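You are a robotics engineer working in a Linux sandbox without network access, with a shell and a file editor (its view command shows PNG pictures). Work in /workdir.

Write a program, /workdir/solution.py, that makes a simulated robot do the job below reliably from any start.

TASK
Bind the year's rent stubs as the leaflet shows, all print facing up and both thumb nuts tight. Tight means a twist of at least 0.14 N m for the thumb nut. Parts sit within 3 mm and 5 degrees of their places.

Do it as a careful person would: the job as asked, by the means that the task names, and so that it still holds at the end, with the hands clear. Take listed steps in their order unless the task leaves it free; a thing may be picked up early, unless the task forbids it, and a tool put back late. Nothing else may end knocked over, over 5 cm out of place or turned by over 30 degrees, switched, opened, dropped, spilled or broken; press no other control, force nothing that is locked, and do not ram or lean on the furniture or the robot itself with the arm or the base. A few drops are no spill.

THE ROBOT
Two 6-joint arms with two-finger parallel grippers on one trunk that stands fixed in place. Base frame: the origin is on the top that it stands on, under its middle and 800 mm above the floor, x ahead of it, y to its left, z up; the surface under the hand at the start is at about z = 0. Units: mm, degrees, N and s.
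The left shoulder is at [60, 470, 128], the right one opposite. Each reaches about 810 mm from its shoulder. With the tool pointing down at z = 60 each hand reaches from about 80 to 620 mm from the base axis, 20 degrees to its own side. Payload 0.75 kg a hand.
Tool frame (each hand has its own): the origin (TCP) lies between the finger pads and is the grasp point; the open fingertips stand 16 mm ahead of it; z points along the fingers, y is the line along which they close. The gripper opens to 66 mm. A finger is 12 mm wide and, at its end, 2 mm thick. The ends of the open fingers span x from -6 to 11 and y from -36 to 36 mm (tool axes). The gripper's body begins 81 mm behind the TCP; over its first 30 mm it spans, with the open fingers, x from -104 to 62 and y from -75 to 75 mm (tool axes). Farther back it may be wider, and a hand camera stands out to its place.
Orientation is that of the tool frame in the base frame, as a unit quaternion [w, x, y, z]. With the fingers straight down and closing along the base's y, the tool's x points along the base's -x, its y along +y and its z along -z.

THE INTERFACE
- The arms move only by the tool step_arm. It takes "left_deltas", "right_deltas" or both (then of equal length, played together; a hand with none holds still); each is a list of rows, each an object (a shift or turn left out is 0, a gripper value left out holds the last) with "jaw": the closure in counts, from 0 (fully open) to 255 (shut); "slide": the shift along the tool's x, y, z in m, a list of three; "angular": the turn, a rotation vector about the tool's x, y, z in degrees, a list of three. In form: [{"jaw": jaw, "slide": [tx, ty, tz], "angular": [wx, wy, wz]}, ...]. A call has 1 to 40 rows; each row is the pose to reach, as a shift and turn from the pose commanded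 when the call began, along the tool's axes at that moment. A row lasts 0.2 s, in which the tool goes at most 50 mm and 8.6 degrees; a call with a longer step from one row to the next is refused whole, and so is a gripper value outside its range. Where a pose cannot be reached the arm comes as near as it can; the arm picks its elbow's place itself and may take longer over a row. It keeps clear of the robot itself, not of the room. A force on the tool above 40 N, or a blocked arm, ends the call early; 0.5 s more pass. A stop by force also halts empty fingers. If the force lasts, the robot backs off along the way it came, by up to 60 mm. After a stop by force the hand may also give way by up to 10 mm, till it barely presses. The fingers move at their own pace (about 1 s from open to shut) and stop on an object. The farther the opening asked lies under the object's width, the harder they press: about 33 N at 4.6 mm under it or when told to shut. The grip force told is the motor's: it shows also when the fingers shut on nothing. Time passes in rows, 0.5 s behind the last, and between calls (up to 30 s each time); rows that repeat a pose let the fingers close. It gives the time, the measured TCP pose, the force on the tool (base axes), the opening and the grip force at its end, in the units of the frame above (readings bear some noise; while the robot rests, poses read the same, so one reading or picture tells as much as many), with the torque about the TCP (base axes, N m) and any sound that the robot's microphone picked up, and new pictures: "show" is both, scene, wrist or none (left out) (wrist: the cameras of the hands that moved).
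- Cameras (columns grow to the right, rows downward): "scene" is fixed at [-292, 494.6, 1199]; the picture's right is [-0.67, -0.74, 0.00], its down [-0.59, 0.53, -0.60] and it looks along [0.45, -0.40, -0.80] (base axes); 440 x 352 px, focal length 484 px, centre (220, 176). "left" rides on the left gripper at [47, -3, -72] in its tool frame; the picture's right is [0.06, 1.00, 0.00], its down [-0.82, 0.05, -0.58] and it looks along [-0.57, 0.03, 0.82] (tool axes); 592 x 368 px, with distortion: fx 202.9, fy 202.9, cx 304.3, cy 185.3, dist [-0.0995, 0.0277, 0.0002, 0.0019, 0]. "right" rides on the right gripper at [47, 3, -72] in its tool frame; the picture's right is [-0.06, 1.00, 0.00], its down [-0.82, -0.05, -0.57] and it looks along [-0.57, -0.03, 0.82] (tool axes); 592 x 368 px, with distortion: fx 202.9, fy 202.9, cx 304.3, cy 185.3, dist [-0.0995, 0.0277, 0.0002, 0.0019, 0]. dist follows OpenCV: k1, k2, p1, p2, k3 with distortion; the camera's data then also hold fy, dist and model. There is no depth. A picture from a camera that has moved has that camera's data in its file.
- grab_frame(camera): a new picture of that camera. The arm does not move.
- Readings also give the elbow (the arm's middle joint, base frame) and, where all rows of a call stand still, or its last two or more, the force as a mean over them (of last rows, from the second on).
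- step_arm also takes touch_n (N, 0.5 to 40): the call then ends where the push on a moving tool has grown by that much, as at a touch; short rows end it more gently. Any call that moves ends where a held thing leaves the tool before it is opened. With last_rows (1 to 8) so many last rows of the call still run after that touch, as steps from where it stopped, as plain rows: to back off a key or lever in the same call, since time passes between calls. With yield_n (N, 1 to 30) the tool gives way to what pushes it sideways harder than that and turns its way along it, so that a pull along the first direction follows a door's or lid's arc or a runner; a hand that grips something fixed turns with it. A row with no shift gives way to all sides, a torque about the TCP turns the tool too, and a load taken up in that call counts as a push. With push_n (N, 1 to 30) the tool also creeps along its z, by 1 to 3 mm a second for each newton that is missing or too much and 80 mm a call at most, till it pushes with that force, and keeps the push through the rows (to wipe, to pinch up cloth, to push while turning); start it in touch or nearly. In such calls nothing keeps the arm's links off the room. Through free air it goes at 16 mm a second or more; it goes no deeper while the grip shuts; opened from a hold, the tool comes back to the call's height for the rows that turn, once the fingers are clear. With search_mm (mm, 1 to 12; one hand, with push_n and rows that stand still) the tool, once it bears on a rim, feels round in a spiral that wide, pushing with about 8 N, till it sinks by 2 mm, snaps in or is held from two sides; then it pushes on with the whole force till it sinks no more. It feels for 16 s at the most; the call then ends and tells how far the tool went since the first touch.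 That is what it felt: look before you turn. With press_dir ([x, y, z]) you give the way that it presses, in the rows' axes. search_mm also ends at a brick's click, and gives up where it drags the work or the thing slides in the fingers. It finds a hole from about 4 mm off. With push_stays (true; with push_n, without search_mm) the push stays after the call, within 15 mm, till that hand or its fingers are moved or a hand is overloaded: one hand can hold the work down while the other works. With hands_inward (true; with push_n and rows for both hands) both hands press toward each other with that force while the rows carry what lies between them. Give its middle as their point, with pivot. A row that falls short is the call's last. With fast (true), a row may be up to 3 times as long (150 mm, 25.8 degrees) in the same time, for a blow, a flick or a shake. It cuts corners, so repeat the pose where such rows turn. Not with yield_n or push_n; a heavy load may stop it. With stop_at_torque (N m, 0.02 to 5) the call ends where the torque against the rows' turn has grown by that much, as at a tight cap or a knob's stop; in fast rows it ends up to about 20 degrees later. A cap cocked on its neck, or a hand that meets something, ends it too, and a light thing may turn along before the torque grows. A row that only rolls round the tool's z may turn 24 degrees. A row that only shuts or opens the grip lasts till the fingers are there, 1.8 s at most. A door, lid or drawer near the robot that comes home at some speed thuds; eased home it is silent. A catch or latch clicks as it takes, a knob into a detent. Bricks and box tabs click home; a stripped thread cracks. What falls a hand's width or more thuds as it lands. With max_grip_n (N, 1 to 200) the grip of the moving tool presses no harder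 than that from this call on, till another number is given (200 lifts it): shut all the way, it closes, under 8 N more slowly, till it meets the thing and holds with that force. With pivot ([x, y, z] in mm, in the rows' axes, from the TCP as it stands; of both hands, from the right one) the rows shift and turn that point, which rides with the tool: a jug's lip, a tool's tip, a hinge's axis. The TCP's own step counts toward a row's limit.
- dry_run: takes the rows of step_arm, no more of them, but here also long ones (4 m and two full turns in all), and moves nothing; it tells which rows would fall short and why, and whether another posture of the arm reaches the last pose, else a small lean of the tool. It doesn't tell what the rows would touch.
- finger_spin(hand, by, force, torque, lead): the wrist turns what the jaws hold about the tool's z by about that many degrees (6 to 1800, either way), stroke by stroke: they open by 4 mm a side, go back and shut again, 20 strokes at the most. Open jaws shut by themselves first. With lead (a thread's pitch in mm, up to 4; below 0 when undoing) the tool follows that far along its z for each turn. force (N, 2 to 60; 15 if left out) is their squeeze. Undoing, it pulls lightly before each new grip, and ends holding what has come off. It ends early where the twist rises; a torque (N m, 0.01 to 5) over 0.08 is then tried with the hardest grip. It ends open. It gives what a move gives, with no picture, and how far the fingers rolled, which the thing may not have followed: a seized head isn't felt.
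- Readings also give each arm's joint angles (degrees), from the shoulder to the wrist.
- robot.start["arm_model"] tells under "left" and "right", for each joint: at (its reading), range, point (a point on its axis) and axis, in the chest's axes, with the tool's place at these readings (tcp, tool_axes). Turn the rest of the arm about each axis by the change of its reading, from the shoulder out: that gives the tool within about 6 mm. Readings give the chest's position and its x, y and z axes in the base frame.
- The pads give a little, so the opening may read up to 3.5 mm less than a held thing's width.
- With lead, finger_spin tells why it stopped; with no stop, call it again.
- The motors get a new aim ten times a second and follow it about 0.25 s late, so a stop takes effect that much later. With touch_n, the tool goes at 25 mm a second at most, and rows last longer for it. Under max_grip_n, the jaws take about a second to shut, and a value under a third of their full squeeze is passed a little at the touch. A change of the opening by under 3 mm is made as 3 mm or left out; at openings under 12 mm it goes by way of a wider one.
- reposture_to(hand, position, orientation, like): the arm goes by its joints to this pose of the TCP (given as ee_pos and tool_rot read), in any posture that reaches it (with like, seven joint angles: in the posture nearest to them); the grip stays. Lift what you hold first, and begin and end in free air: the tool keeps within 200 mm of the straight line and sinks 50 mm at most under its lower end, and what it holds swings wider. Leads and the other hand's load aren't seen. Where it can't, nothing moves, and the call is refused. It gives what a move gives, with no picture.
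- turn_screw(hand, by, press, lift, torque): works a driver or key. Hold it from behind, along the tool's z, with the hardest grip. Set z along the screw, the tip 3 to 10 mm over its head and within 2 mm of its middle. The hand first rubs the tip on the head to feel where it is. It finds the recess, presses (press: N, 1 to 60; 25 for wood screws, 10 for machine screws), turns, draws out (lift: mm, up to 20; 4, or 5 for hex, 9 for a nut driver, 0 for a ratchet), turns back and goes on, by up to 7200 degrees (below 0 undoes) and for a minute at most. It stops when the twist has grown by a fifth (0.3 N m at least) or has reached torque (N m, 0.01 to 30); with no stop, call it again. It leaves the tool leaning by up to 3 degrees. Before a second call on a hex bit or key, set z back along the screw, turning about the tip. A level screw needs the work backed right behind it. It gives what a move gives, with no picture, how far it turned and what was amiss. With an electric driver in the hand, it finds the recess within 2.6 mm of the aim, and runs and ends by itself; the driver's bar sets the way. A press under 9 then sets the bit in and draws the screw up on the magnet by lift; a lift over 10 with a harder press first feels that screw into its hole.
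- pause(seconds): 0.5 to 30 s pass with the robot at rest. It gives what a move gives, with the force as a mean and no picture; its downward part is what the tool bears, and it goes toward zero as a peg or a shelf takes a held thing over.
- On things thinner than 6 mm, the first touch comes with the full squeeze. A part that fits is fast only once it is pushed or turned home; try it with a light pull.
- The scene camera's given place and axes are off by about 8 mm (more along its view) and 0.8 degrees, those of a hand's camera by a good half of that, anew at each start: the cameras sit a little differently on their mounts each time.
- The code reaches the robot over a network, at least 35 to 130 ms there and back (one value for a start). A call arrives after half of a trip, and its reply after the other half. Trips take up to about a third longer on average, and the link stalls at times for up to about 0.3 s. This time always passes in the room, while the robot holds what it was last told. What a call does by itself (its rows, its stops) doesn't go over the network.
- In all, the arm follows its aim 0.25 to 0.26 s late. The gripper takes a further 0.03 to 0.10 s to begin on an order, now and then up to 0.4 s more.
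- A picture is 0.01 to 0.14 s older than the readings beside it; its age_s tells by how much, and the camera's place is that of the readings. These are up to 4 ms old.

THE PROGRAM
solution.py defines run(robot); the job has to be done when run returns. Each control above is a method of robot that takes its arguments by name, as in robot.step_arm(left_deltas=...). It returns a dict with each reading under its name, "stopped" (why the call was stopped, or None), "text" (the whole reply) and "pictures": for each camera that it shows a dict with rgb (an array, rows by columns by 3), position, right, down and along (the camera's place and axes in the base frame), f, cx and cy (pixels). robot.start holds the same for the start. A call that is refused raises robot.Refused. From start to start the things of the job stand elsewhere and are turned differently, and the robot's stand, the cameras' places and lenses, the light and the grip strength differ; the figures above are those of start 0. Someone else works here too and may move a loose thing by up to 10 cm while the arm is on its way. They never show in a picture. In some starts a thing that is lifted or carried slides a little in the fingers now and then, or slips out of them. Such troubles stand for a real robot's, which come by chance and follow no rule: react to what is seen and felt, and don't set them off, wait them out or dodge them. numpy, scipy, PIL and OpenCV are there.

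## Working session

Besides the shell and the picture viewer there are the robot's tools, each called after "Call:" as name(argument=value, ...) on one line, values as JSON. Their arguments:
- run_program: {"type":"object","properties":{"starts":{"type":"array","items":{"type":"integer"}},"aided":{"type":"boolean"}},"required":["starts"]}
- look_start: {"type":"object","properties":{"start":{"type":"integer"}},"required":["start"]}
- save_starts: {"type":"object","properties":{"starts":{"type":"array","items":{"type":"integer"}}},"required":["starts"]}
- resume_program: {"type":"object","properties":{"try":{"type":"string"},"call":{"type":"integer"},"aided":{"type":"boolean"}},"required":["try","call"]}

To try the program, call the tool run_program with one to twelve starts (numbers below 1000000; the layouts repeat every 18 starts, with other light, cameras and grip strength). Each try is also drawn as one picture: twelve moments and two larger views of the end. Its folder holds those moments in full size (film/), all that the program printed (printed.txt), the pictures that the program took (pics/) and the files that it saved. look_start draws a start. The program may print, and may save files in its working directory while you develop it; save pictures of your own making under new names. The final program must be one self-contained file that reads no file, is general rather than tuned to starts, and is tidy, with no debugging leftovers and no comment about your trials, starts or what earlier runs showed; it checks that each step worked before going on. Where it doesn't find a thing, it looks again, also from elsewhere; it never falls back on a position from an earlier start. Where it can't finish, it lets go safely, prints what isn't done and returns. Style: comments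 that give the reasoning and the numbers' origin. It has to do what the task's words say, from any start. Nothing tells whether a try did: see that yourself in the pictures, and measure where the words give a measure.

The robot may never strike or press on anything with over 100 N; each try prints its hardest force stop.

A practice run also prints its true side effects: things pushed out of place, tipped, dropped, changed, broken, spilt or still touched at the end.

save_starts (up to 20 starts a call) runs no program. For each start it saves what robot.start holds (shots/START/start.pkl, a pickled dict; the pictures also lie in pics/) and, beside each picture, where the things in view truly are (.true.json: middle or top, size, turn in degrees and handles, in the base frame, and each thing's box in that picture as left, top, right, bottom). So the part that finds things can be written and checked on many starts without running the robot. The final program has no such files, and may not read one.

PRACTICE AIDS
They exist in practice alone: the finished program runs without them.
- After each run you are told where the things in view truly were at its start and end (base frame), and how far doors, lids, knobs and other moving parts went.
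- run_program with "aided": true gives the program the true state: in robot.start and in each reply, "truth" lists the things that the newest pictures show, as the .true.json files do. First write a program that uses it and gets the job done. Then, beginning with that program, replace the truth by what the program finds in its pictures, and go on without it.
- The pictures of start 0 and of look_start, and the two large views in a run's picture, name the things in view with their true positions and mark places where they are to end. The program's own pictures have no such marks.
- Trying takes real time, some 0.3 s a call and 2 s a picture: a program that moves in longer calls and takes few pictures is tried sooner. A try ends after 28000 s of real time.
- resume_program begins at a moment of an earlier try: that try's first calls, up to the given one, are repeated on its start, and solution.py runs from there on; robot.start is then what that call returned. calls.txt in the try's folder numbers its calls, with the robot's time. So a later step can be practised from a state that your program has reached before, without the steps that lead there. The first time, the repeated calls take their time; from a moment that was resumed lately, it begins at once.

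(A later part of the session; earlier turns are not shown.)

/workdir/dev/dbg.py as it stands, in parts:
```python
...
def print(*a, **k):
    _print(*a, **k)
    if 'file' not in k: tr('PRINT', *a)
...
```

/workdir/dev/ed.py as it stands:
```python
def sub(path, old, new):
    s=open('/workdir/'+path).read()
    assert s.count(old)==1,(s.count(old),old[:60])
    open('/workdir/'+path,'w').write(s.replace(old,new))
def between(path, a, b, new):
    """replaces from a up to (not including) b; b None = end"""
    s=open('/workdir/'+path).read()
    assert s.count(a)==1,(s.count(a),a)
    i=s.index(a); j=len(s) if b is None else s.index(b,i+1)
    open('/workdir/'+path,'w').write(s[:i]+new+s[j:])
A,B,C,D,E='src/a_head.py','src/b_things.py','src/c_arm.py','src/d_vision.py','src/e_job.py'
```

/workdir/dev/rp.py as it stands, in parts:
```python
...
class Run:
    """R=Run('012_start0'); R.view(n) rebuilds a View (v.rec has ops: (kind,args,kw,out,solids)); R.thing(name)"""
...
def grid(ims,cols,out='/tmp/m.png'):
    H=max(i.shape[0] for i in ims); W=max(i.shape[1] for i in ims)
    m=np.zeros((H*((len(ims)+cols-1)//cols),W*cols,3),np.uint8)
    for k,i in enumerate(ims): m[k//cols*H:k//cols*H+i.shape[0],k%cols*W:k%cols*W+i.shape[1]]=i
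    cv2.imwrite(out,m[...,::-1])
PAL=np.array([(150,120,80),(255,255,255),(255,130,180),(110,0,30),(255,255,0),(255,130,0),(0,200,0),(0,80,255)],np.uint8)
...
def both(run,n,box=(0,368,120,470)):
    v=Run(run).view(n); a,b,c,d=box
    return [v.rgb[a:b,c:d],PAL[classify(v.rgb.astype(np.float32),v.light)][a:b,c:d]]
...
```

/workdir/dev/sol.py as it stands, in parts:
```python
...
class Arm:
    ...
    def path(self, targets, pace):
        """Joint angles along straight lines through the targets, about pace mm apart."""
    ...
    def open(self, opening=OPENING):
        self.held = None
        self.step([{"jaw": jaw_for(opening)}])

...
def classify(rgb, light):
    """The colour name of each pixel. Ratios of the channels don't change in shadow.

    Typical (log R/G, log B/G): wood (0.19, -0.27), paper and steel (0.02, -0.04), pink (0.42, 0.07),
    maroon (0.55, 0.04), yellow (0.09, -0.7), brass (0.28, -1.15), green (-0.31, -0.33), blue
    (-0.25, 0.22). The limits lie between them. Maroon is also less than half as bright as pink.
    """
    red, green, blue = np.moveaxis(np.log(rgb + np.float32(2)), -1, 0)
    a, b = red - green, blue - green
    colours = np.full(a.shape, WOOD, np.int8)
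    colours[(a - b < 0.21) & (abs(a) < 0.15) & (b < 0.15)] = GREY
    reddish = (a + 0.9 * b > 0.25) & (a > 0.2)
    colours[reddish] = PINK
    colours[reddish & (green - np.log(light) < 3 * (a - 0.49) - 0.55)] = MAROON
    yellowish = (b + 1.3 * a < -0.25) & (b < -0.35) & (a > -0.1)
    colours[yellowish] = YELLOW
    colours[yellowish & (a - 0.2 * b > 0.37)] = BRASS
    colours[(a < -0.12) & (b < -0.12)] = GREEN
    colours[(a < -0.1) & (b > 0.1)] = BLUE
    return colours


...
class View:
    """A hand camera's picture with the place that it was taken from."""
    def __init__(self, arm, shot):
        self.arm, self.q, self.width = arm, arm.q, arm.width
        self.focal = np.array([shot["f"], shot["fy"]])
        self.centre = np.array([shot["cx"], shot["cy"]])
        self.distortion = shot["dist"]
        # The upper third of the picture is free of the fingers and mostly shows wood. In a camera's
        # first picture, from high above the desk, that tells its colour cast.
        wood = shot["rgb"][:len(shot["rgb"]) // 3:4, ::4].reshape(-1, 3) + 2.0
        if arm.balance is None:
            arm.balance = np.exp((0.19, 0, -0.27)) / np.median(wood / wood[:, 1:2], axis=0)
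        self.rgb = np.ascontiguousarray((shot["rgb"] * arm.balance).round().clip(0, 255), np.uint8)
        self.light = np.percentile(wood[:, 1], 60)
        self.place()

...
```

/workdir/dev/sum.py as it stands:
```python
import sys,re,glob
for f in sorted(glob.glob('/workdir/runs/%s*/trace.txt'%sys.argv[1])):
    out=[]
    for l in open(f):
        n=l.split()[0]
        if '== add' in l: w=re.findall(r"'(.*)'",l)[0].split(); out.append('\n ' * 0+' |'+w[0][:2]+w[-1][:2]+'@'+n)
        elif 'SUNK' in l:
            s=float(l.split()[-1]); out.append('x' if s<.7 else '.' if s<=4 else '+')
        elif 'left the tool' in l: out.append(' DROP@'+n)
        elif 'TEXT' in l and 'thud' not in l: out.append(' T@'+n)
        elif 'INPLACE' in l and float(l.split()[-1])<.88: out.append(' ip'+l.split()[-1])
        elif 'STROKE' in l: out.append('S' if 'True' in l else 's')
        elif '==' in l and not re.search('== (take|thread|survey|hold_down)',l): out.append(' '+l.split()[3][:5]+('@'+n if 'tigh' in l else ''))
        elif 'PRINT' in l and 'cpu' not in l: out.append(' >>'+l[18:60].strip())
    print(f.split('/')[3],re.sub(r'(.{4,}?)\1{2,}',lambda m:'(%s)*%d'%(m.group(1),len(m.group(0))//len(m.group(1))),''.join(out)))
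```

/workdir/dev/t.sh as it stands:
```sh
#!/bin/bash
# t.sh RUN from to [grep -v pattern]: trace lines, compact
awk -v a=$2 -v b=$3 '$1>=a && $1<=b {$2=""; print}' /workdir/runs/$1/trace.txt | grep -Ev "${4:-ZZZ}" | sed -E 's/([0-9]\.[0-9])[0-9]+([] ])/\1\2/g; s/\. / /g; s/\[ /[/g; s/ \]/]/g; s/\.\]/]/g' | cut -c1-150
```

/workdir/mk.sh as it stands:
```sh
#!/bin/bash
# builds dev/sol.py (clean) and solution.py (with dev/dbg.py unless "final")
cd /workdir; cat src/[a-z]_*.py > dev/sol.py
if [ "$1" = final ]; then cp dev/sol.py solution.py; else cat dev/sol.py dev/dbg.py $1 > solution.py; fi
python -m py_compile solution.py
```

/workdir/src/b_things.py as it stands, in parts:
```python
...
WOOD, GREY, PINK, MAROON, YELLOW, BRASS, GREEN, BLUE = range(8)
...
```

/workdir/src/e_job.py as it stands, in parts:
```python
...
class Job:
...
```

View /workdir/start0/pics/000_scene.png

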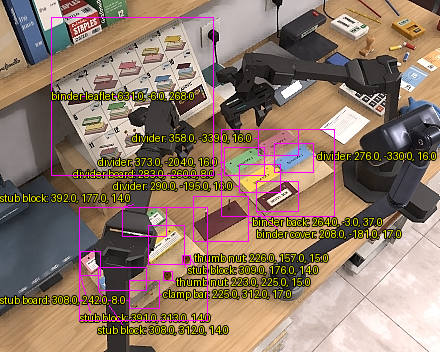

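```bash
cd /workdir; python dev/sum.py 037; df -h . | tail -1; du -sh runs
```

```text
037_start18  bring sight sight |pibl@67 shiftx.+ |pidi@103.+ |yebl@126x.+ |yedi@156 DROP@165 find+ |grbl@193.+ |grdi@217.+ |blbl@240+ |bldi@260x.+ |coco@290+ |clba@309 findx.+ |rinu@340 findx...+ ip0 find right.+ |lenu@414 find find( right)*3xxx put_b find right DROP@508 find right. tight@537ssssssS tight@617ssssssS tight@694S >>The stubs are bound and both thumb nuts ar
037_start22  bring sight sight |pibl@67 shift+ |pidi@98 DROP@108 find shift shiftxxxx T@186 find T@188 T@194 T@195 T@196x T@198 T@199 T@201 find T@203 T@205 T@207 T@209 T@211 T@213 T@215 T@217 T@219 T@221 T@223 T@225 >>Stopped: the binder wasn't found. Not done give_ put_b T@231 T@233
037_start26  bring sight sight |pibl@67 shift.+ |pidi@98+ ip0( find)*10 >>Stopped: the pink divider couldn't be brou give_
037_start28  bring sight sight |pibl@67 shift.+ |pidi@101+ |yebl@122.+ |yedi@144x.+ |grbl@175 DROP@186 find shift T@197 shift T@203 T@209 shift T@216 push_ T@223+ |grdi@249.+ |blbl@272.+ |bldi@293+ |coco@312+ |clba@332 find.+ |rinu@358 find.x+ |lenu@390 find.+ tight@417ssssssS tight@495sssssssS tight@584S >>The stubs are bound and both thumb nuts ar
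037_start30  bring sight sight |pibl@67 shift.+ |pidi@97+ |yebl@116+ |yedi@139+ |grbl@161.+ |grdi@184.+ |blbl@209+ |bldi@231+ |coco@251x+ |clba@278 find DROP@289 findx.+ |rinu@328 find+ |lenu@350 find.+ tight@375ssssssS tight@452sssssssS tight@540S >>The stubs are bound and both thumb nuts ar
037_start33  bring sight sight |pibl@67 shift DROP@84 find.+ |pidi@116.+ |yebl@142+ |yedi@162+ |grbl@181+ |grdi@200 draw_ shift.+ |blbl@236.+ |bldi@261.+ |coco@282.+ |clba@304 find+ |rinu@326 findxxx put_b find right+ |lenu@387 find rightxxx put_b DROP@425 find right.+ tight@458ssssssS tight@534ssssss find T@630 T@631 T@632 T@633 T@634 >>Stopped: the binder couldn't be held down. give_ T@639 T@640 T@642
037_start34  bring sight sight |pibl@67 shift+ |pidi@96.+ |yebl@118.+ |yedi@139+ |grbl@158+ |grdi@177 DROP@186 find+ |blbl@215.+ |bldi@239+ |coco@258.+ |clba@280 find.+ |rinu@306 find+ |lenu@329 find.+ tight@353ssssssS tight@431sssssssS tight@515S >>The stubs are bound and both thumb nuts ar
037_start35  bring sight sight |pibl@67 shift+ |pidi@96.+ |yebl@118+ |yedi@139 DROP@150 find shift shift T@187+ |grbl@218 draw_ shift.+ |grdi@256+ |blbl@275+ |bldi@297xx.+ |coco@336.+ |clba@357 findx.+ |rinu@389 find+ |lenu@410 find.+ tight@435ssssssS tight@514sssssssS tight@599S >>The stubs are bound and both thumb nuts ar
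/dev/vda        252G  6.5G   75G   8% /
5.0G	runs
```

```bash
cd /workdir && dev/t.sh 037_start26 96 135 | head -60; python - <<'E'
import sys; sys.path.insert(0,'dev')
from rp import *
R=Run('037_start26')
ns=[n for n,x in enumerate(R.V) if x['by'].startswith('confirm') or 'confirm' in x['by']]
print(ns)
ims=[]
for n in ns[-2:]: ims+=both('037_start26',n)
grid(ims,2)
E
```

```text
96  move l [220 -35 115] err [3.4 0.5 2.0 -0.2 -0.0 0.4] F [-0.4, -0.9, 2.4] w 65.9
97  INPLACE pink stub block 1
98  move l [220 300 180] err [0.2 -0.2 1.4 -0.0 -0.0 -0.0] F [2.7, -4.6, 1.8] w 65.9
98  == add ['pink divider']
98  == take ['right', 'pink divider']
99  move r [436 -307 72] err [0.9 -0.1 -0.6 0.0 -0.2 0.0] F [0.9, 0.9, 2.3] w 65.9
100  SPOT v33 pink divider True [431.3 -300.1 17.4] yaw -68 tilt [-0 0] share 0.95
100  CHOICE 0 0 0 0.0 0.0 [-0 -0 0]
102  move r [431 -300 38] err [0.0 0.8 -0.6 -0.1 0.2 -0.1] F [1.4, -0.2, 2.4] w 61.9
103  move r [431 -300 28] err [0.6 0.8 -0.9 -0.0 0.2 0.1] F [0.4, 1.1, 2.9] w 61.9
104  shut 51.4 9.6
105  move r [431 -300 58] err [0.5 -0.5 -1.9 -0.1 0.3 -0.2] F [-0.5, -0.1, -4.0] w 51.4
106  v34 fit pink divider z 47.5 d [-0.1 -0.1 0.4 0.3 0.0 0.1] share 1.00
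106  == thread ['right', 'pink divider', <itertools.cycle object at 0x7ffae2764640>]
107  move r [169 -113 113] err [-0.4 0.1 -0.1 0.2 -0.1 0.2] F [1.0, 0.6, 3.0] w 51.4
108  v35 fit pink divider z 104.0 d [-0.1 0.0 0.0 0.0 -0.1 0.0] share 0.81
108  v35 posts [1.0 -0.5 0.3] [0.6 0.6]
109  move r [206 -42 90] err [-0.0 0.4 -0.8 -0.1 0.0 -0.1] F [0.4, 0.9, 2.7] w 51.4
110  move r [206 -42 81] err [0.4 0.0 -0.5 -0.2 -0.0 0.2] F [-0.2, 1.9, 2.8] w 51.4
111  v36 fit pink divider z 71.9 d [0.1 -0 -0.1 0.1 0.3 -0.0] share 0.71
111  SUNK pink divider 4.6
112  move r [206 -42 36] err [0.2 0.7 -0.2 0.1 0.1 -0.0] F [0.8, 1.0, 2.9] w 51.4
114  move r [207 -42 120] err [-0.4 -0.2 -2.9 -0.1 -0.0 -0.2] F [0.3, -0.1, -4.1] w 60.5
115  move r [220 -37 115] err [0.8 -0.6 -0.3 0.0 -0.0 0.0] F [-1.1, 0.4, 2.4] w 65.9
116  v37 posts None [0.4 0.3]
117  move r [220 -37 115] err [0.2 1.1 -1.2 0.0 -0.0 -0.2] F [-0.2, 0.3, 2.6] w 65.9
118  v38 posts [-1.1 0.5 -0.1] [0.2 0.5]
118  INPLACE pink divider 0
118  == find ['right', 'pink divider']
119  move r [185 -42 220] err [0.4 0.3 -2.1 -0.2 0.2 -0.2] F [0.8, -0.8, -4.3] w 65.9
120  v39 search pink divider [205.6 -38.3 -72] match 0.41
120  v39 search pink divider [211.4 -51.5 108] match 0.32
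121  move r [210 -200 220] err [-0 0.7 0.6 0.0 0.0 -0.0] F [2.9, 6.3, 1.7] w 65.9
122  v40 search pink divider [205.6 -42.3 -72] match 0.37
122  v40 search pink divider [212 -50 -72] match 0.31
123  move r [320 -200 220] err [-0.1 0.4 -1.2 -0.2 0.0 -0.0] F [-5.2, -6.3, -4.0] w 65.9
124  v41 search pink divider [215.6 19.6 84] match 0.17
124  v41 search pink divider [432 -44 -102] match 0.27
125  move r [250 -40 220] err [0.7 -0.1 -1.1 0.0 -0.0 -0.4] F [-4.0, -10.4, -4.9] w 65.9
126  v42 search pink divider [207.6 -40.3 -72] match 0.37
126  v42 search pink divider [212 -52 108] match 0.30
127  move r [260 -340 220] err [-0.0 0.5 0.7 0.1 -0.1 0.1] F [3.5, 3.9, 1.7] w 65.9
128  v43 search pink divider [209.6 -46.3 -72] match 0.23
128  v43 search pink divider [374 -180 -102] match 0.27
129  move r [140 -160 220] err [-0.5 0.5 -1.3 -0.0 0.0 -0.1] F [-1.1, -5.6, -3.6] w 65.9
130  v44 search pink divider [201.6 -40.3 -72] match 0.34
130  v44 search pink divider [202 -38 -72] match 0.27
130  == take ['right', 'pink divider']
130  == find ['right', 'pink divider']
131  move r [210 -200 220] err [-0.0 0.5 0 -0.2 0.0 -0.0] F [1.4, 5.6, 1.3] w 65.9
132  v45 search pink divider [205.6 -42.3 -72] match 0.39
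132  v45 search pink divider [212 -50 -72] match 0.31
133  move r [320 -200 220] err [0.1 0.2 -0.1 -0.0 -0.1 0.0] F [-6.0, -4.8, -3.8] w 65.9
134  v46 search pink divider [215.6 21.6 84] match 0.17
134  v46 search pink divider [434 -40 -102] match 0.28
135  move r [250 -40 220] err [1.1 -0.8 0.0 0.3 -0.0 -0.2] F [-3.8, -10.4, -4.9] w 65.9
[32, 37, 38]
```

View /tmp/m.png

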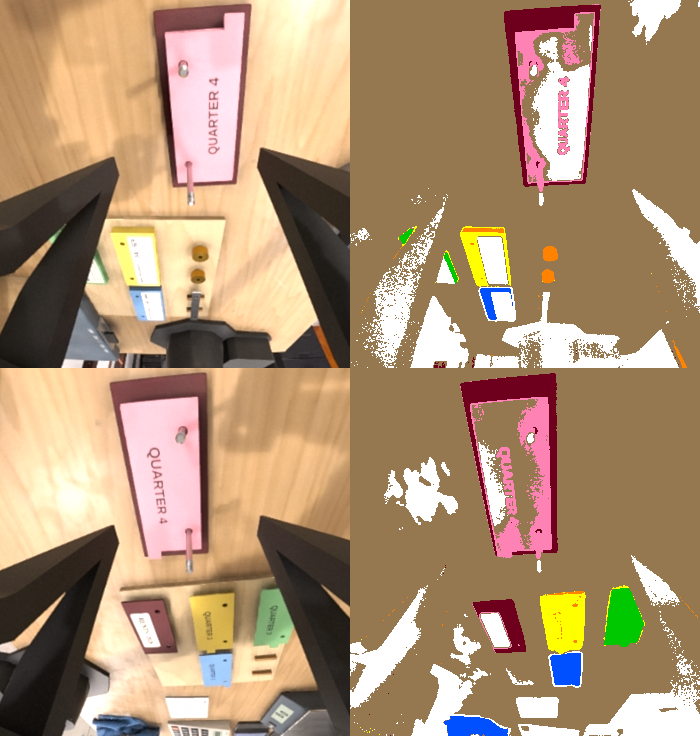

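```bash
cd /workdir && ls shots | tr '\n' ' '; python - <<'E'
import pickle,glob,numpy as np
np.set_printoptions(precision=2,suppress=True)
for f in sorted(glob.glob('shots/*/start.pkl'),key=lambda f:int(f.split('/')[1])):
    s=pickle.load(open(f,'rb')); o=[f.split('/')[1]]
    for c in ('left','right'):
        rgb=s['pictures'][c]['rgb']; wood=rgb[:len(rgb)//3:4,::4].reshape(-1,3)+2.
        o+=[np.exp((0.19,0,-0.27))/np.median(wood/wood[:,1:2],axis=0), int(np.percentile(wood[:,1],60)), '%.2f'%(wood[:,0]>=255).mean()]
    print(*o)
E
```

```text
0 1 10 11 12 13 14 15 16 17 2 3 4 5 6 7 8 9 0 [1.03 1.   0.97] 186 0.07 [1.07 1.   0.94] 180 0.00
1 [1.   1.   1.03] 151 0.00 [1.01 1.   1.01] 171 0.06
2 [1.05 1.   0.95] 172 0.00 [1.07 1.   0.93] 202 0.14
3 [1.01 1.   1.01] 158 0.00 [1.11 1.   0.95] 198 0.10
4 [1.01 1.   1.  ] 159 0.00 [1.07 1.   0.97] 177 0.02
5 [1.03 1.   1.  ] 168 0.00 [0.97 1.   1.  ] 171 0.06
6 [1.04 1.   1.01] 190 0.07 [1.06 1.   1.01] 178 0.00
7 [1.01 1.   1.01] 156 0.00 [1.02 1.   1.02] 153 0.00
8 [1.04 1.   0.97] 165 0.02 [1.06 1.   0.93] 165 0.00
9 [1.06 1.   0.95] 189 0.02 [1.02 1.   0.96] 174 0.00
10 [1.07 1.   0.99] 199 0.09 [1.   1.   1.03] 188 0.05
11 [1.07 1.   0.99] 196 0.01 [1.03 1.   0.94] 198 0.00
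12 [1.03 1.   1.06] 145 0.00 [1.02 1.   1.02] 184 0.11
13 [1.01 1.   1.02] 146 0.00 [1.04 1.   1.02] 151 0.00
14 [1.04 1.   0.97] 157 0.00 [1.02 1.   0.99] 204 0.22
15 [1.01 1.   0.99] 162 0.03 [1.04 1.   1.  ] 155 0.00
16 [0.99 1.   1.05] 149 0.00 [1. 1. 1.] 156 0.00
17 [1.01 1.   0.97] 154 0.00 [1.02 1.   0.97] 150 0.00
```

Call:
save_starts(starts=[100,101,102,103,104,105,106,107,108,109,110,111,112,113,114,115,116,117,118,119])

```text
shots/100: start.pkl, pics/000_scene.true.json, pics/000_right.true.json, pics/000_left.true.json
shots/101: start.pkl, pics/000_scene.true.json, pics/000_right.true.json, pics/000_left.true.json
shots/102: start.pkl, pics/000_scene.true.json, pics/000_right.true.json, pics/000_left.true.json
shots/103: start.pkl, pics/000_scene.true.json, pics/000_right.true.json, pics/000_left.true.json
shots/104: start.pkl, pics/000_scene.true.json, pics/000_right.true.json, pics/000_left.true.json
shots/105: start.pkl, pics/000_scene.true.json, pics/000_right.true.json, pics/000_left.true.json
shots/106: start.pkl, pics/000_scene.true.json, pics/000_right.true.json, pics/000_left.true.json
shots/107: start.pkl, pics/000_scene.true.json, pics/000_right.true.json, pics/000_left.true.json
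shots/108: start.pkl, pics/000_scene.true.json, pics/000_right.true.json, pics/000_left.true.json
shots/109: start.pkl, pics/000_scene.true.json, pics/000_right.true.json, pics/000_left.true.json
shots/110: start.pkl, pics/000_scene.true.json, pics/000_right.true.json, pics/000_left.true.json
shots/111: start.pkl, pics/000_scene.true.json, pics/000_right.true.json, pics/000_left.true.json
shots/112: start.pkl, pics/000_scene.true.json, pics/000_right.true.json, pics/000_left.true.json
shots/113: start.pkl, pics/000_scene.true.json, pics/000_right.true.json, pics/000_left.true.json
shots/114: start.pkl, pics/000_scene.true.json, pics/000_right.true.json, pics/000_left.true.json
shots/115: start.pkl, pics/000_scene.true.json, pics/000_right.true.json, pics/000_left.true.json
shots/116: start.pkl, pics/000_scene.true.json, pics/000_right.true.json, pics/000_left.true.json
shots/117: start.pkl, pics/000_scene.true.json, pics/000_right.true.json, pics/000_left.true.json
shots/118: start.pkl, pics/000_scene.true.json, pics/000_right.true.json, pics/000_left.true.json
shots/119: start.pkl, pics/000_scene.true.json, pics/000_right.true.json, pics/000_left.true.json
```

```bash
cd /workdir; python - <<'E'
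import pickle,glob,numpy as np,cv2,sys
sys.path.insert(0,'dev')
from rp import *
np.set_printoptions(precision=2,suppress=True)
ims=[]
for f in sorted(glob.glob('shots/1??/start.pkl'),key=lambda f:int(f.split('/')[1])):
    s=pickle.load(open(f,'rb')); o=[f.split('/')[1]]
    for c in ('left','right'):
        rgb=s['pictures'][c]['rgb']; wood=rgb[:len(rgb)//3:4,::4].reshape(-1,3)+2.
        o+=[np.exp((0.19,0,-0.27))/np.median(wood/wood[:,1:2],axis=0), int(np.percentile(wood[:,1],60)), '%.2f'%(wood[:,0]>=255).mean()]
        ims.append((o[-2],o[0]+c,rgb))
    print(*o)
ims.sort(key=lambda x:x[0])
print([(x[0],x[1]) for x in ims[:2]+ims[-2:]])
grid([x[2] for x in ims[:2]+ims[-2:]],2)
E
```

```text
100 [1.02 1.   1.03] 190 0.09 [1.03 1.   0.99] 198 0.13
101 [0.99 1.   1.05] 180 0.06 [1.05 1.   0.98] 219 0.33
102 [1.11 1.   0.89] 186 0.06 [1.03 1.   0.93] 166 0.00
103 [1.02 1.   1.04] 157 0.02 [1.04 1.   1.03] 147 0.00
104 [1.03 1.   1.01] 202 0.24 [1.02 1.   0.99] 151 0.00
105 [0.98 1.   1.01] 143 0.00 [0.96 1.   1.01] 154 0.02
106 [1.01 1.   0.97] 172 0.01 [1.03 1.   0.96] 170 0.01
107 [1.04 1.   1.03] 155 0.02 [1.08 1.   0.94] 180 0.08
108 [1.17 1.   0.93] 172 0.00 [1.11 1.   0.91] 170 0.00
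109 [1.06 1.   0.93] 191 0.01 [1.01 1.   0.93] 192 0.10
110 [1.06 1.   0.96] 179 0.01 [1.03 1.   0.96] 185 0.09
111 [0.96 1.   1.08] 165 0.08 [1.02 1.   1.03] 157 0.00
112 [1.06 1.   1.03] 213 0.31 [1.04 1.   0.98] 182 0.01
113 [1.   1.   1.02] 166 0.00 [1.01 1.   1.  ] 189 0.11
114 [1.03 1.   0.98] 168 0.00 [1.1  1.   0.93] 187 0.00
115 [0.99 1.   1.04] 164 0.00 [1. 1. 1.] 165 0.02
116 [1.   1.   1.01] 176 0.08 [1.03 1.   0.96] 165 0.00
117 [1.05 1.   1.01] 192 0.06 [0.99 1.   1.02] 196 0.20
118 [1.07 1.   1.  ] 158 0.00 [1.02 1.   1.03] 171 0.02
119 [1.   1.   1.01] 178 0.08 [1.06 1.   0.95] 145 0.00
[(143, '105left'), (145, '119right'), (213, '112left'), (219, '101right')]
```

View /tmp/m.png

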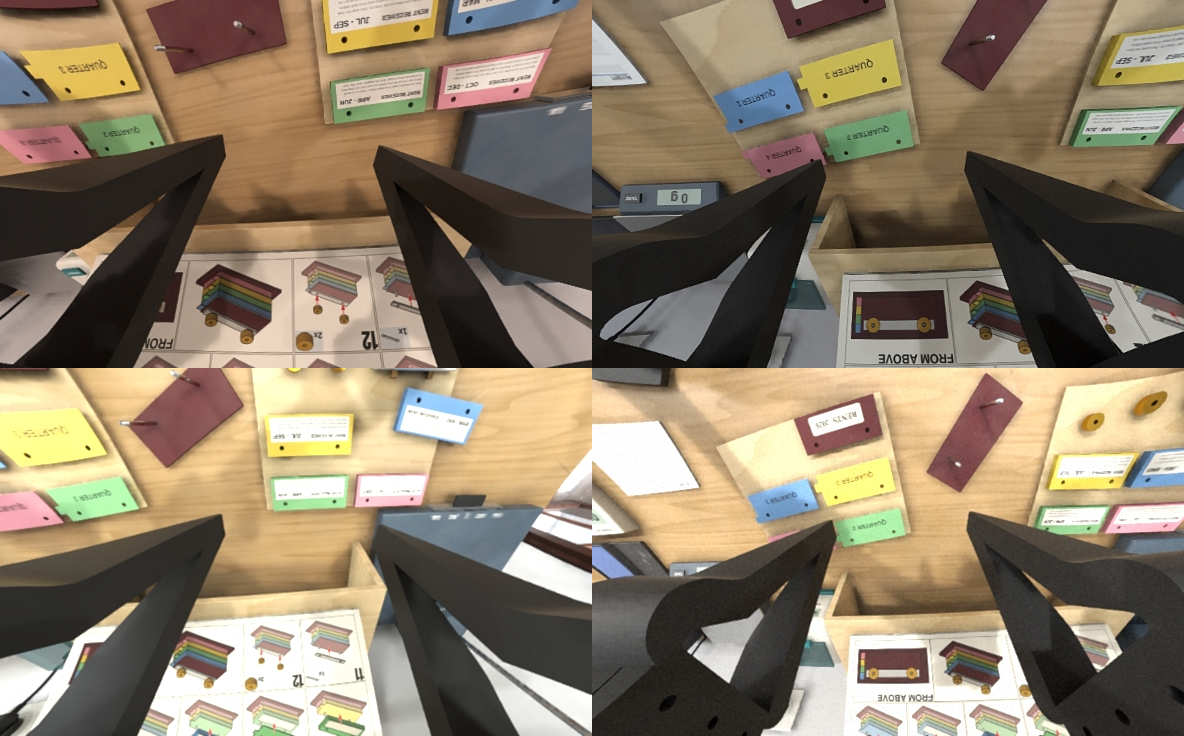

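```bash
cd /workdir && python - <<'E'
import sys; sys.path.insert(0,'dev')
from ed import *
sub(D,'''    colours = np.full(a.shape, WOOD, np.int8)
    colours[(a - b < 0.21) & (abs(a) < 0.15) & (b < 0.15)] = GREY
    reddish = (a + 0.9 * b > 0.25) & (a > 0.2)
''','''    burnt = rgb[..., 0] > 243       # in bright light red burns out first; blue still tells wood and pink from paper
    colours = np.full(a.shape, WOOD, np.int8)
    colours[(a - b < 0.21) & (abs(a) < 0.15) & (b < 0.15) & ~(burnt & (b < -0.13))] = GREY
    reddish = (a + 0.9 * b > 0.25) & (a > 0.2) | burnt & (a > 0.07) & (b > 0)
''')
sub(D,'''            arm.balance = np.exp((0.19, 0, -0.27)) / np.median(wood / wood[:, 1:2], axis=0)
''','''            arm.balance = np.exp((0.19, 0, -0.27)) / np.median((wood / wood[:, 1:2])[wood[:, 0] < 252], axis=0)
''')
E
./mk.sh; python - <<'E'
import pickle,glob,numpy as np,cv2,sys
sys.path.insert(0,'/workdir/dev')
from rp import *
ims=[]
for n,c in ((101,'right'),(112,'left'),(104,'left')):
    s=pickle.load(open(f'/workdir/shots/{n}/start.pkl','rb'))
    class Rb: start=s
    job=Job(Rb); arm=job.arms[c=='right']; v=View(arm,s['pictures'][c]); print(arm.balance)
    ims+=[v.rgb[:200],PAL[classify(v.rgb.astype(np.float32),v.light)][:200]]
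for n in (37,38,39): ims+=both('037_start26',n,(0,200,0,592))
grid(ims,2)
E
```

```text
[1.02 1.   0.99]
[1.01 1.   1.05]
[1.   1.   1.01]
```

View /tmp/m.png

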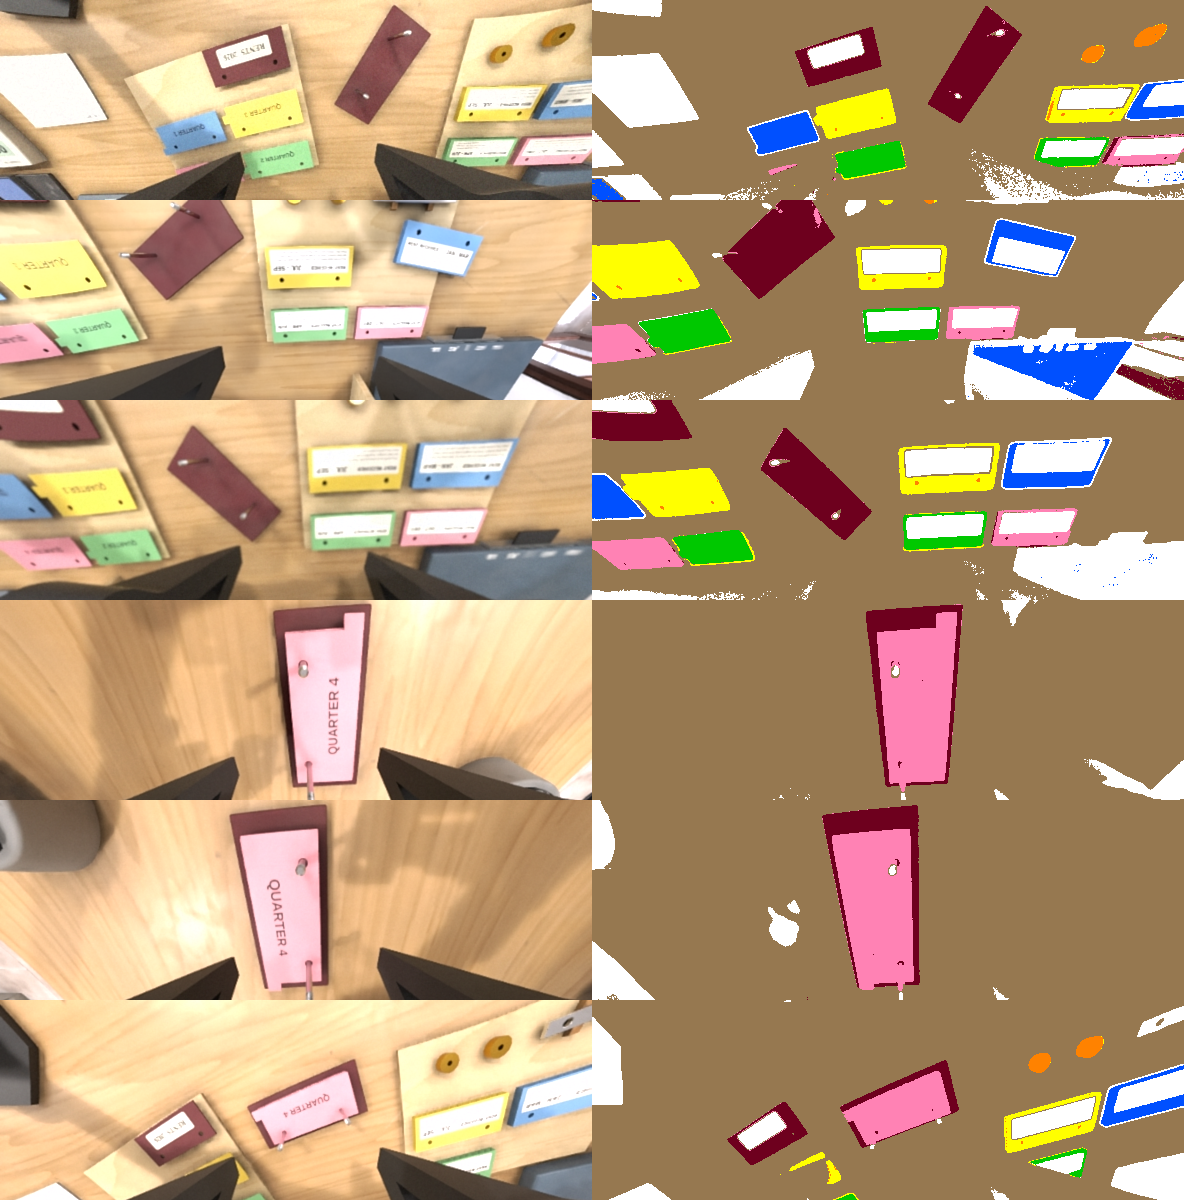

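```bash
cd /workdir && python - <<'E'
import glob,numpy as np,cv2,sys,random
sys.path.insert(0,'/workdir/dev')
from rp import *
fs=glob.glob('runs/03[1-7]*/v/*.png')+glob.glob('runs/028*/v/*.png'); print(len(fs)); random.seed(0); random.shuffle(fs)
o=[];o2=[]
for f in fs[:900]:
    if 'start26' in f: continue
    rgb=cv2.imread(f)[...,::-1].astype(np.float32)
    r,g,bl=np.moveaxis(np.log(rgb+2),-1,0); a,b=r-g,bl-g; burnt=rgb[...,0]>243
    grey=(a - b < 0.21) & (abs(a) < 0.15) & (b < 0.15)
    o.append(((grey&burnt&(a>.07)&(b>0)).sum(),f)); o2.append(((grey&burnt&(b<-.13)).sum(),f))
o.sort(reverse=True);o2.sort(reverse=True); print(o[:8]); print(o2[:8])
ims=[]
for n,f in o[:2]+o2[:2]:
    rgb=cv2.imread(f)[...,::-1]; ims+=[rgb[:280],PAL[classify(rgb.astype(np.float32),180)][:280]]
grid(ims,2)
E
```

```text
6178
[(np.int64(400), 'runs/031_start3/v/040.png'), (np.int64(365), 'runs/032_start10/v/007.png'), (np.int64(118), 'runs/037_start35/v/031.png'), (np.int64(91), 'runs/032_start11/v/047.png'), (np.int64(88), 'runs/028_start9/v/011.png'), (np.int64(76), 'runs/032_start10/v/005.png'), (np.int64(74), 'runs/031_start5/v/028.png'), (np.int64(66), 'runs/036_start1/v/003.png')]
[(np.int64(6149), 'runs/032_start10/v/323.png'), (np.int64(5804), 'runs/032_start10/v/292.png'), (np.int64(3836), 'runs/037_start34/v/068.png'), (np.int64(3323), 'runs/032_start10/v/374.png'), (np.int64(3061), 'runs/028_start9/v/082.png'), (np.int64(2916), 'runs/031_start9/v/110.png'), (np.int64(2869), 'runs/032_start10/v/316.png'), (np.int64(2698), 'runs/032_start10/v/315.png')]
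```

View /tmp/m.png

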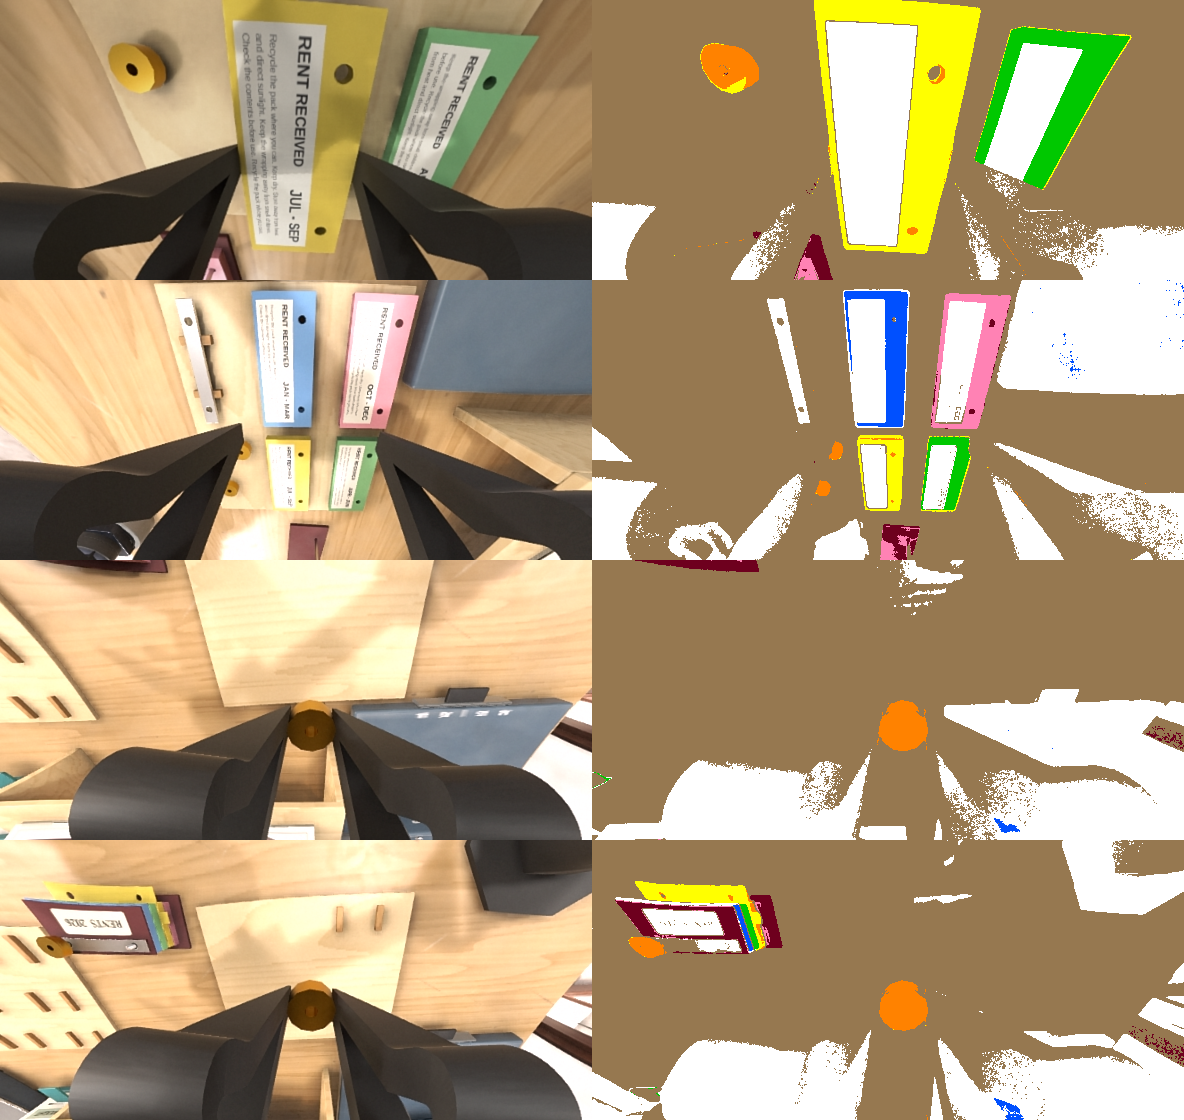

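```bash
cd /workdir; cat /tmp/ne.py; for r in runs/037_start{18,28,30,33,34,35} runs/031_start*; do echo $r; grep -A400 "== tighten" $r/trace.txt | awk '/== tighten/{f=1} /fit .*nut/{if(f){print; f=0}}' | cut -c13-120; done; python - <<'E'
import json,glob
print(glob.glob('/workdir/runs/037_start34/*'))
E
```

```text
import sys,glob,re; sys.path.insert(0,'dev')
from rp import *
ims=[]
for run in sys.argv[1:]:
    R=Run(run); t=open(R.dir+'/trace.txt').read()
    for n,r in enumerate(R.V):
        if r['held'] and 'nut' in r['held'] and 'engage' in r['by'] and 'thread' in R.V[n-1]['by']:
            s=re.search(r' %d +\S+ SUNK .* (\S+)'%r['call'],t).group(1)
            v=R.view(n); nut=R.job.nuts['left' in r['held']]; u=v.pixels((v.tool@r['grip'])[:3,3]); sc=2
            im=cv2.resize(cv2.getRectSubPix(v.rgb,(90,110),(float(u[0]),float(u[1]-18))),None,fx=sc,fy=sc,interpolation=cv2.INTER_CUBIC)
            o=u-(44.5,54.5+18)
            for z in (57.4,69): cv2.drawMarker(im,px(v.pixels(carry(r['back'],(*nut.seat,z)))-o,sc),(0,255,255),0,5)
            cv2.putText(im,f'{run[9:]} v{n} {r["held"][0]} {s}',(2,12),0,.4,(0,255,0)); 
            w=R.view(n-1); u=w.pixels(carry(r['back'],(*nut.seat,69))); sc=4
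            im2=cv2.resize(cv2.getRectSubPix(w.rgb,(45,55),tuple(map(float,u))),None,fx=sc,fy=sc,interpolation=cv2.INTER_CUBIC)
            for z in (57.4,69):
                for p in w.pixels(carry(r['back'],CIRCLE[::8]*2.5+(*nut.seat,z))): cv2.circle(im2,px(p-u+(22,27),sc),0,(0,255,255))
            ims+=[im2,im]
grid(ims[:32],8)
runs/037_start18
v154 fit right thumb nut z 81.6 d [ 1.36 -0.38  0.    0.    0.    0.  ] share 0.60
v163 fit left thumb nut z 81.6 d [ 0.39 -0.36  0.    0.    0.   -0.  ] share 1.00
v172 fit right thumb nut z 76.9 d [ 0.9  -1.18  0.   -0.   -0.    0.  ] share 0.60
runs/037_start28
v115 fit right thumb nut z 81.6 d [-0.17 -0.92  0.    0.   -0.    0.  ] share 0.49
v124 fit left thumb nut z 81.6 d [ 2.2  -1.64 -0.    0.    0.    0.  ] share 1.00
v134 fit right thumb nut z 76.9 d [ 0.61 -1.09  0.    0.   -0.    0.  ] share 0.50
runs/037_start30
v105 fit right thumb nut z 81.6 d [ 1.4   0.12  0.   -0.   -0.   -0.  ] share 0.50
v114 fit left thumb nut z 81.6 d [ 1.62 -1.29 -0.    0.   -0.    0.  ] share 1.00
v124 fit right thumb nut z 76.9 d [ 0.39 -0.25  0.   -0.    0.   -0.  ] share 0.51
runs/037_start33
v128 fit right thumb nut z 81.6 d [ 0.21 -0.89  0.   -0.   -0.   -0.  ] share 0.48
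v137 fit left thumb nut z 81.6 d [ 0.09 -1.   -0.   -0.    0.    0.  ] share 1.00
runs/037_start34
v101 fit right thumb nut z 81.6 d [ 0.3  -1.07  0.   -0.   -0.   -0.  ] share 0.37
v110 fit left thumb nut z 81.6 d [ 0.49 -1.26  0.    0.    0.    0.  ] share 1.00
v120 fit right thumb nut z 76.9 d [ 0.59 -1.35  0.   -0.   -0.   -0.  ] share 0.40
runs/037_start35
v114 fit right thumb nut z 81.6 d [-0.29 -0.19 -0.    0.   -0.    0.  ] share 0.61
v123 fit left thumb nut z 81.6 d [-0.65 -1.16  0.   -0.    0.    0.  ] share 1.00
v133 fit right thumb nut z 76.9 d [ 0.37 -0.14 -0.    0.    0.    0.  ] share 0.70
runs/031_start1
v135 fit right thumb nut z 81.6 d [ 1.56 -0.32  0.   -0.    0.   -0.  ] share 0.73
v145 fit left thumb nut z 81.6 d [ 1.31 -1.25  0.   -0.   -0.   -0.  ] share 0.84
v155 fit right thumb nut z 76.9 d [ 2.1  -0.74  0.   -0.    0.   -0.  ] share 0.69
runs/031_start2
v151 fit right thumb nut z 81.6 d [ 0.99 -1.07  0.   -0.   -0.   -0.  ] share 0.89
v161 fit left thumb nut z 81.6 d [ 2.88 -0.93  0.   -0.   -0.   -0.  ] share 0.77
v171 fit right thumb nut z 76.9 d [-1.96 -1.33  0.   -0.   -0.   -0.  ] share 0.96
runs/031_start3
v126 fit right thumb nut z 81.6 d [-3.6   5.82 -0.    0.    0.    0.  ] share 0.17
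v136 fit left thumb nut z 81.6 d [ 2.34 -1.8   0.    0.   -0.    0.  ] share 0.74
v146 fit right thumb nut z 76.9 d [-1.2  -0.28 -0.   -0.   -0.   -0.  ] share 0.43
runs/031_start5
v164 fit right thumb nut z 81.6 d [ 0.79 -0.5   0.   -0.    0.   -0.  ] share 0.56
v174 fit left thumb nut z 81.6 d [ 1.11 -0.07  0.    0.   -0.   -0.  ] share 0.74
v187 fit right thumb nut z 76.9 d [-1.47 -0.13 -0.   -0.    0.   -0.  ] share 0.57
runs/031_start6
runs/031_start9
v121 fit right thumb nut z 81.6 d [-1.65 -0.64 -0.   -0.    0.   -0.  ] share 0.63
v131 fit left thumb nut z 81.6 d [-0.39 -0.35  0.   -0.   -0.    0.  ] share 0.87
v141 fit right thumb nut z 76.9 d [ 0.34 -0.84  0.   -0.   -0.   -0.  ] share 0.65
['/workdir/runs/037_start34/film', '/workdir/runs/037_start34/calls.txt', '/workdir/runs/037_start34/solution.py', '/workdir/runs/037_start34/trace.txt', '/workdir/runs/037_start34/v', '/workdir/runs/037_start34/printed.txt', '/workdir/runs/037_start34/pics', '/workdir/runs/037_start34/log.pkl', '/workdir/runs/037_start34/film.png']
```

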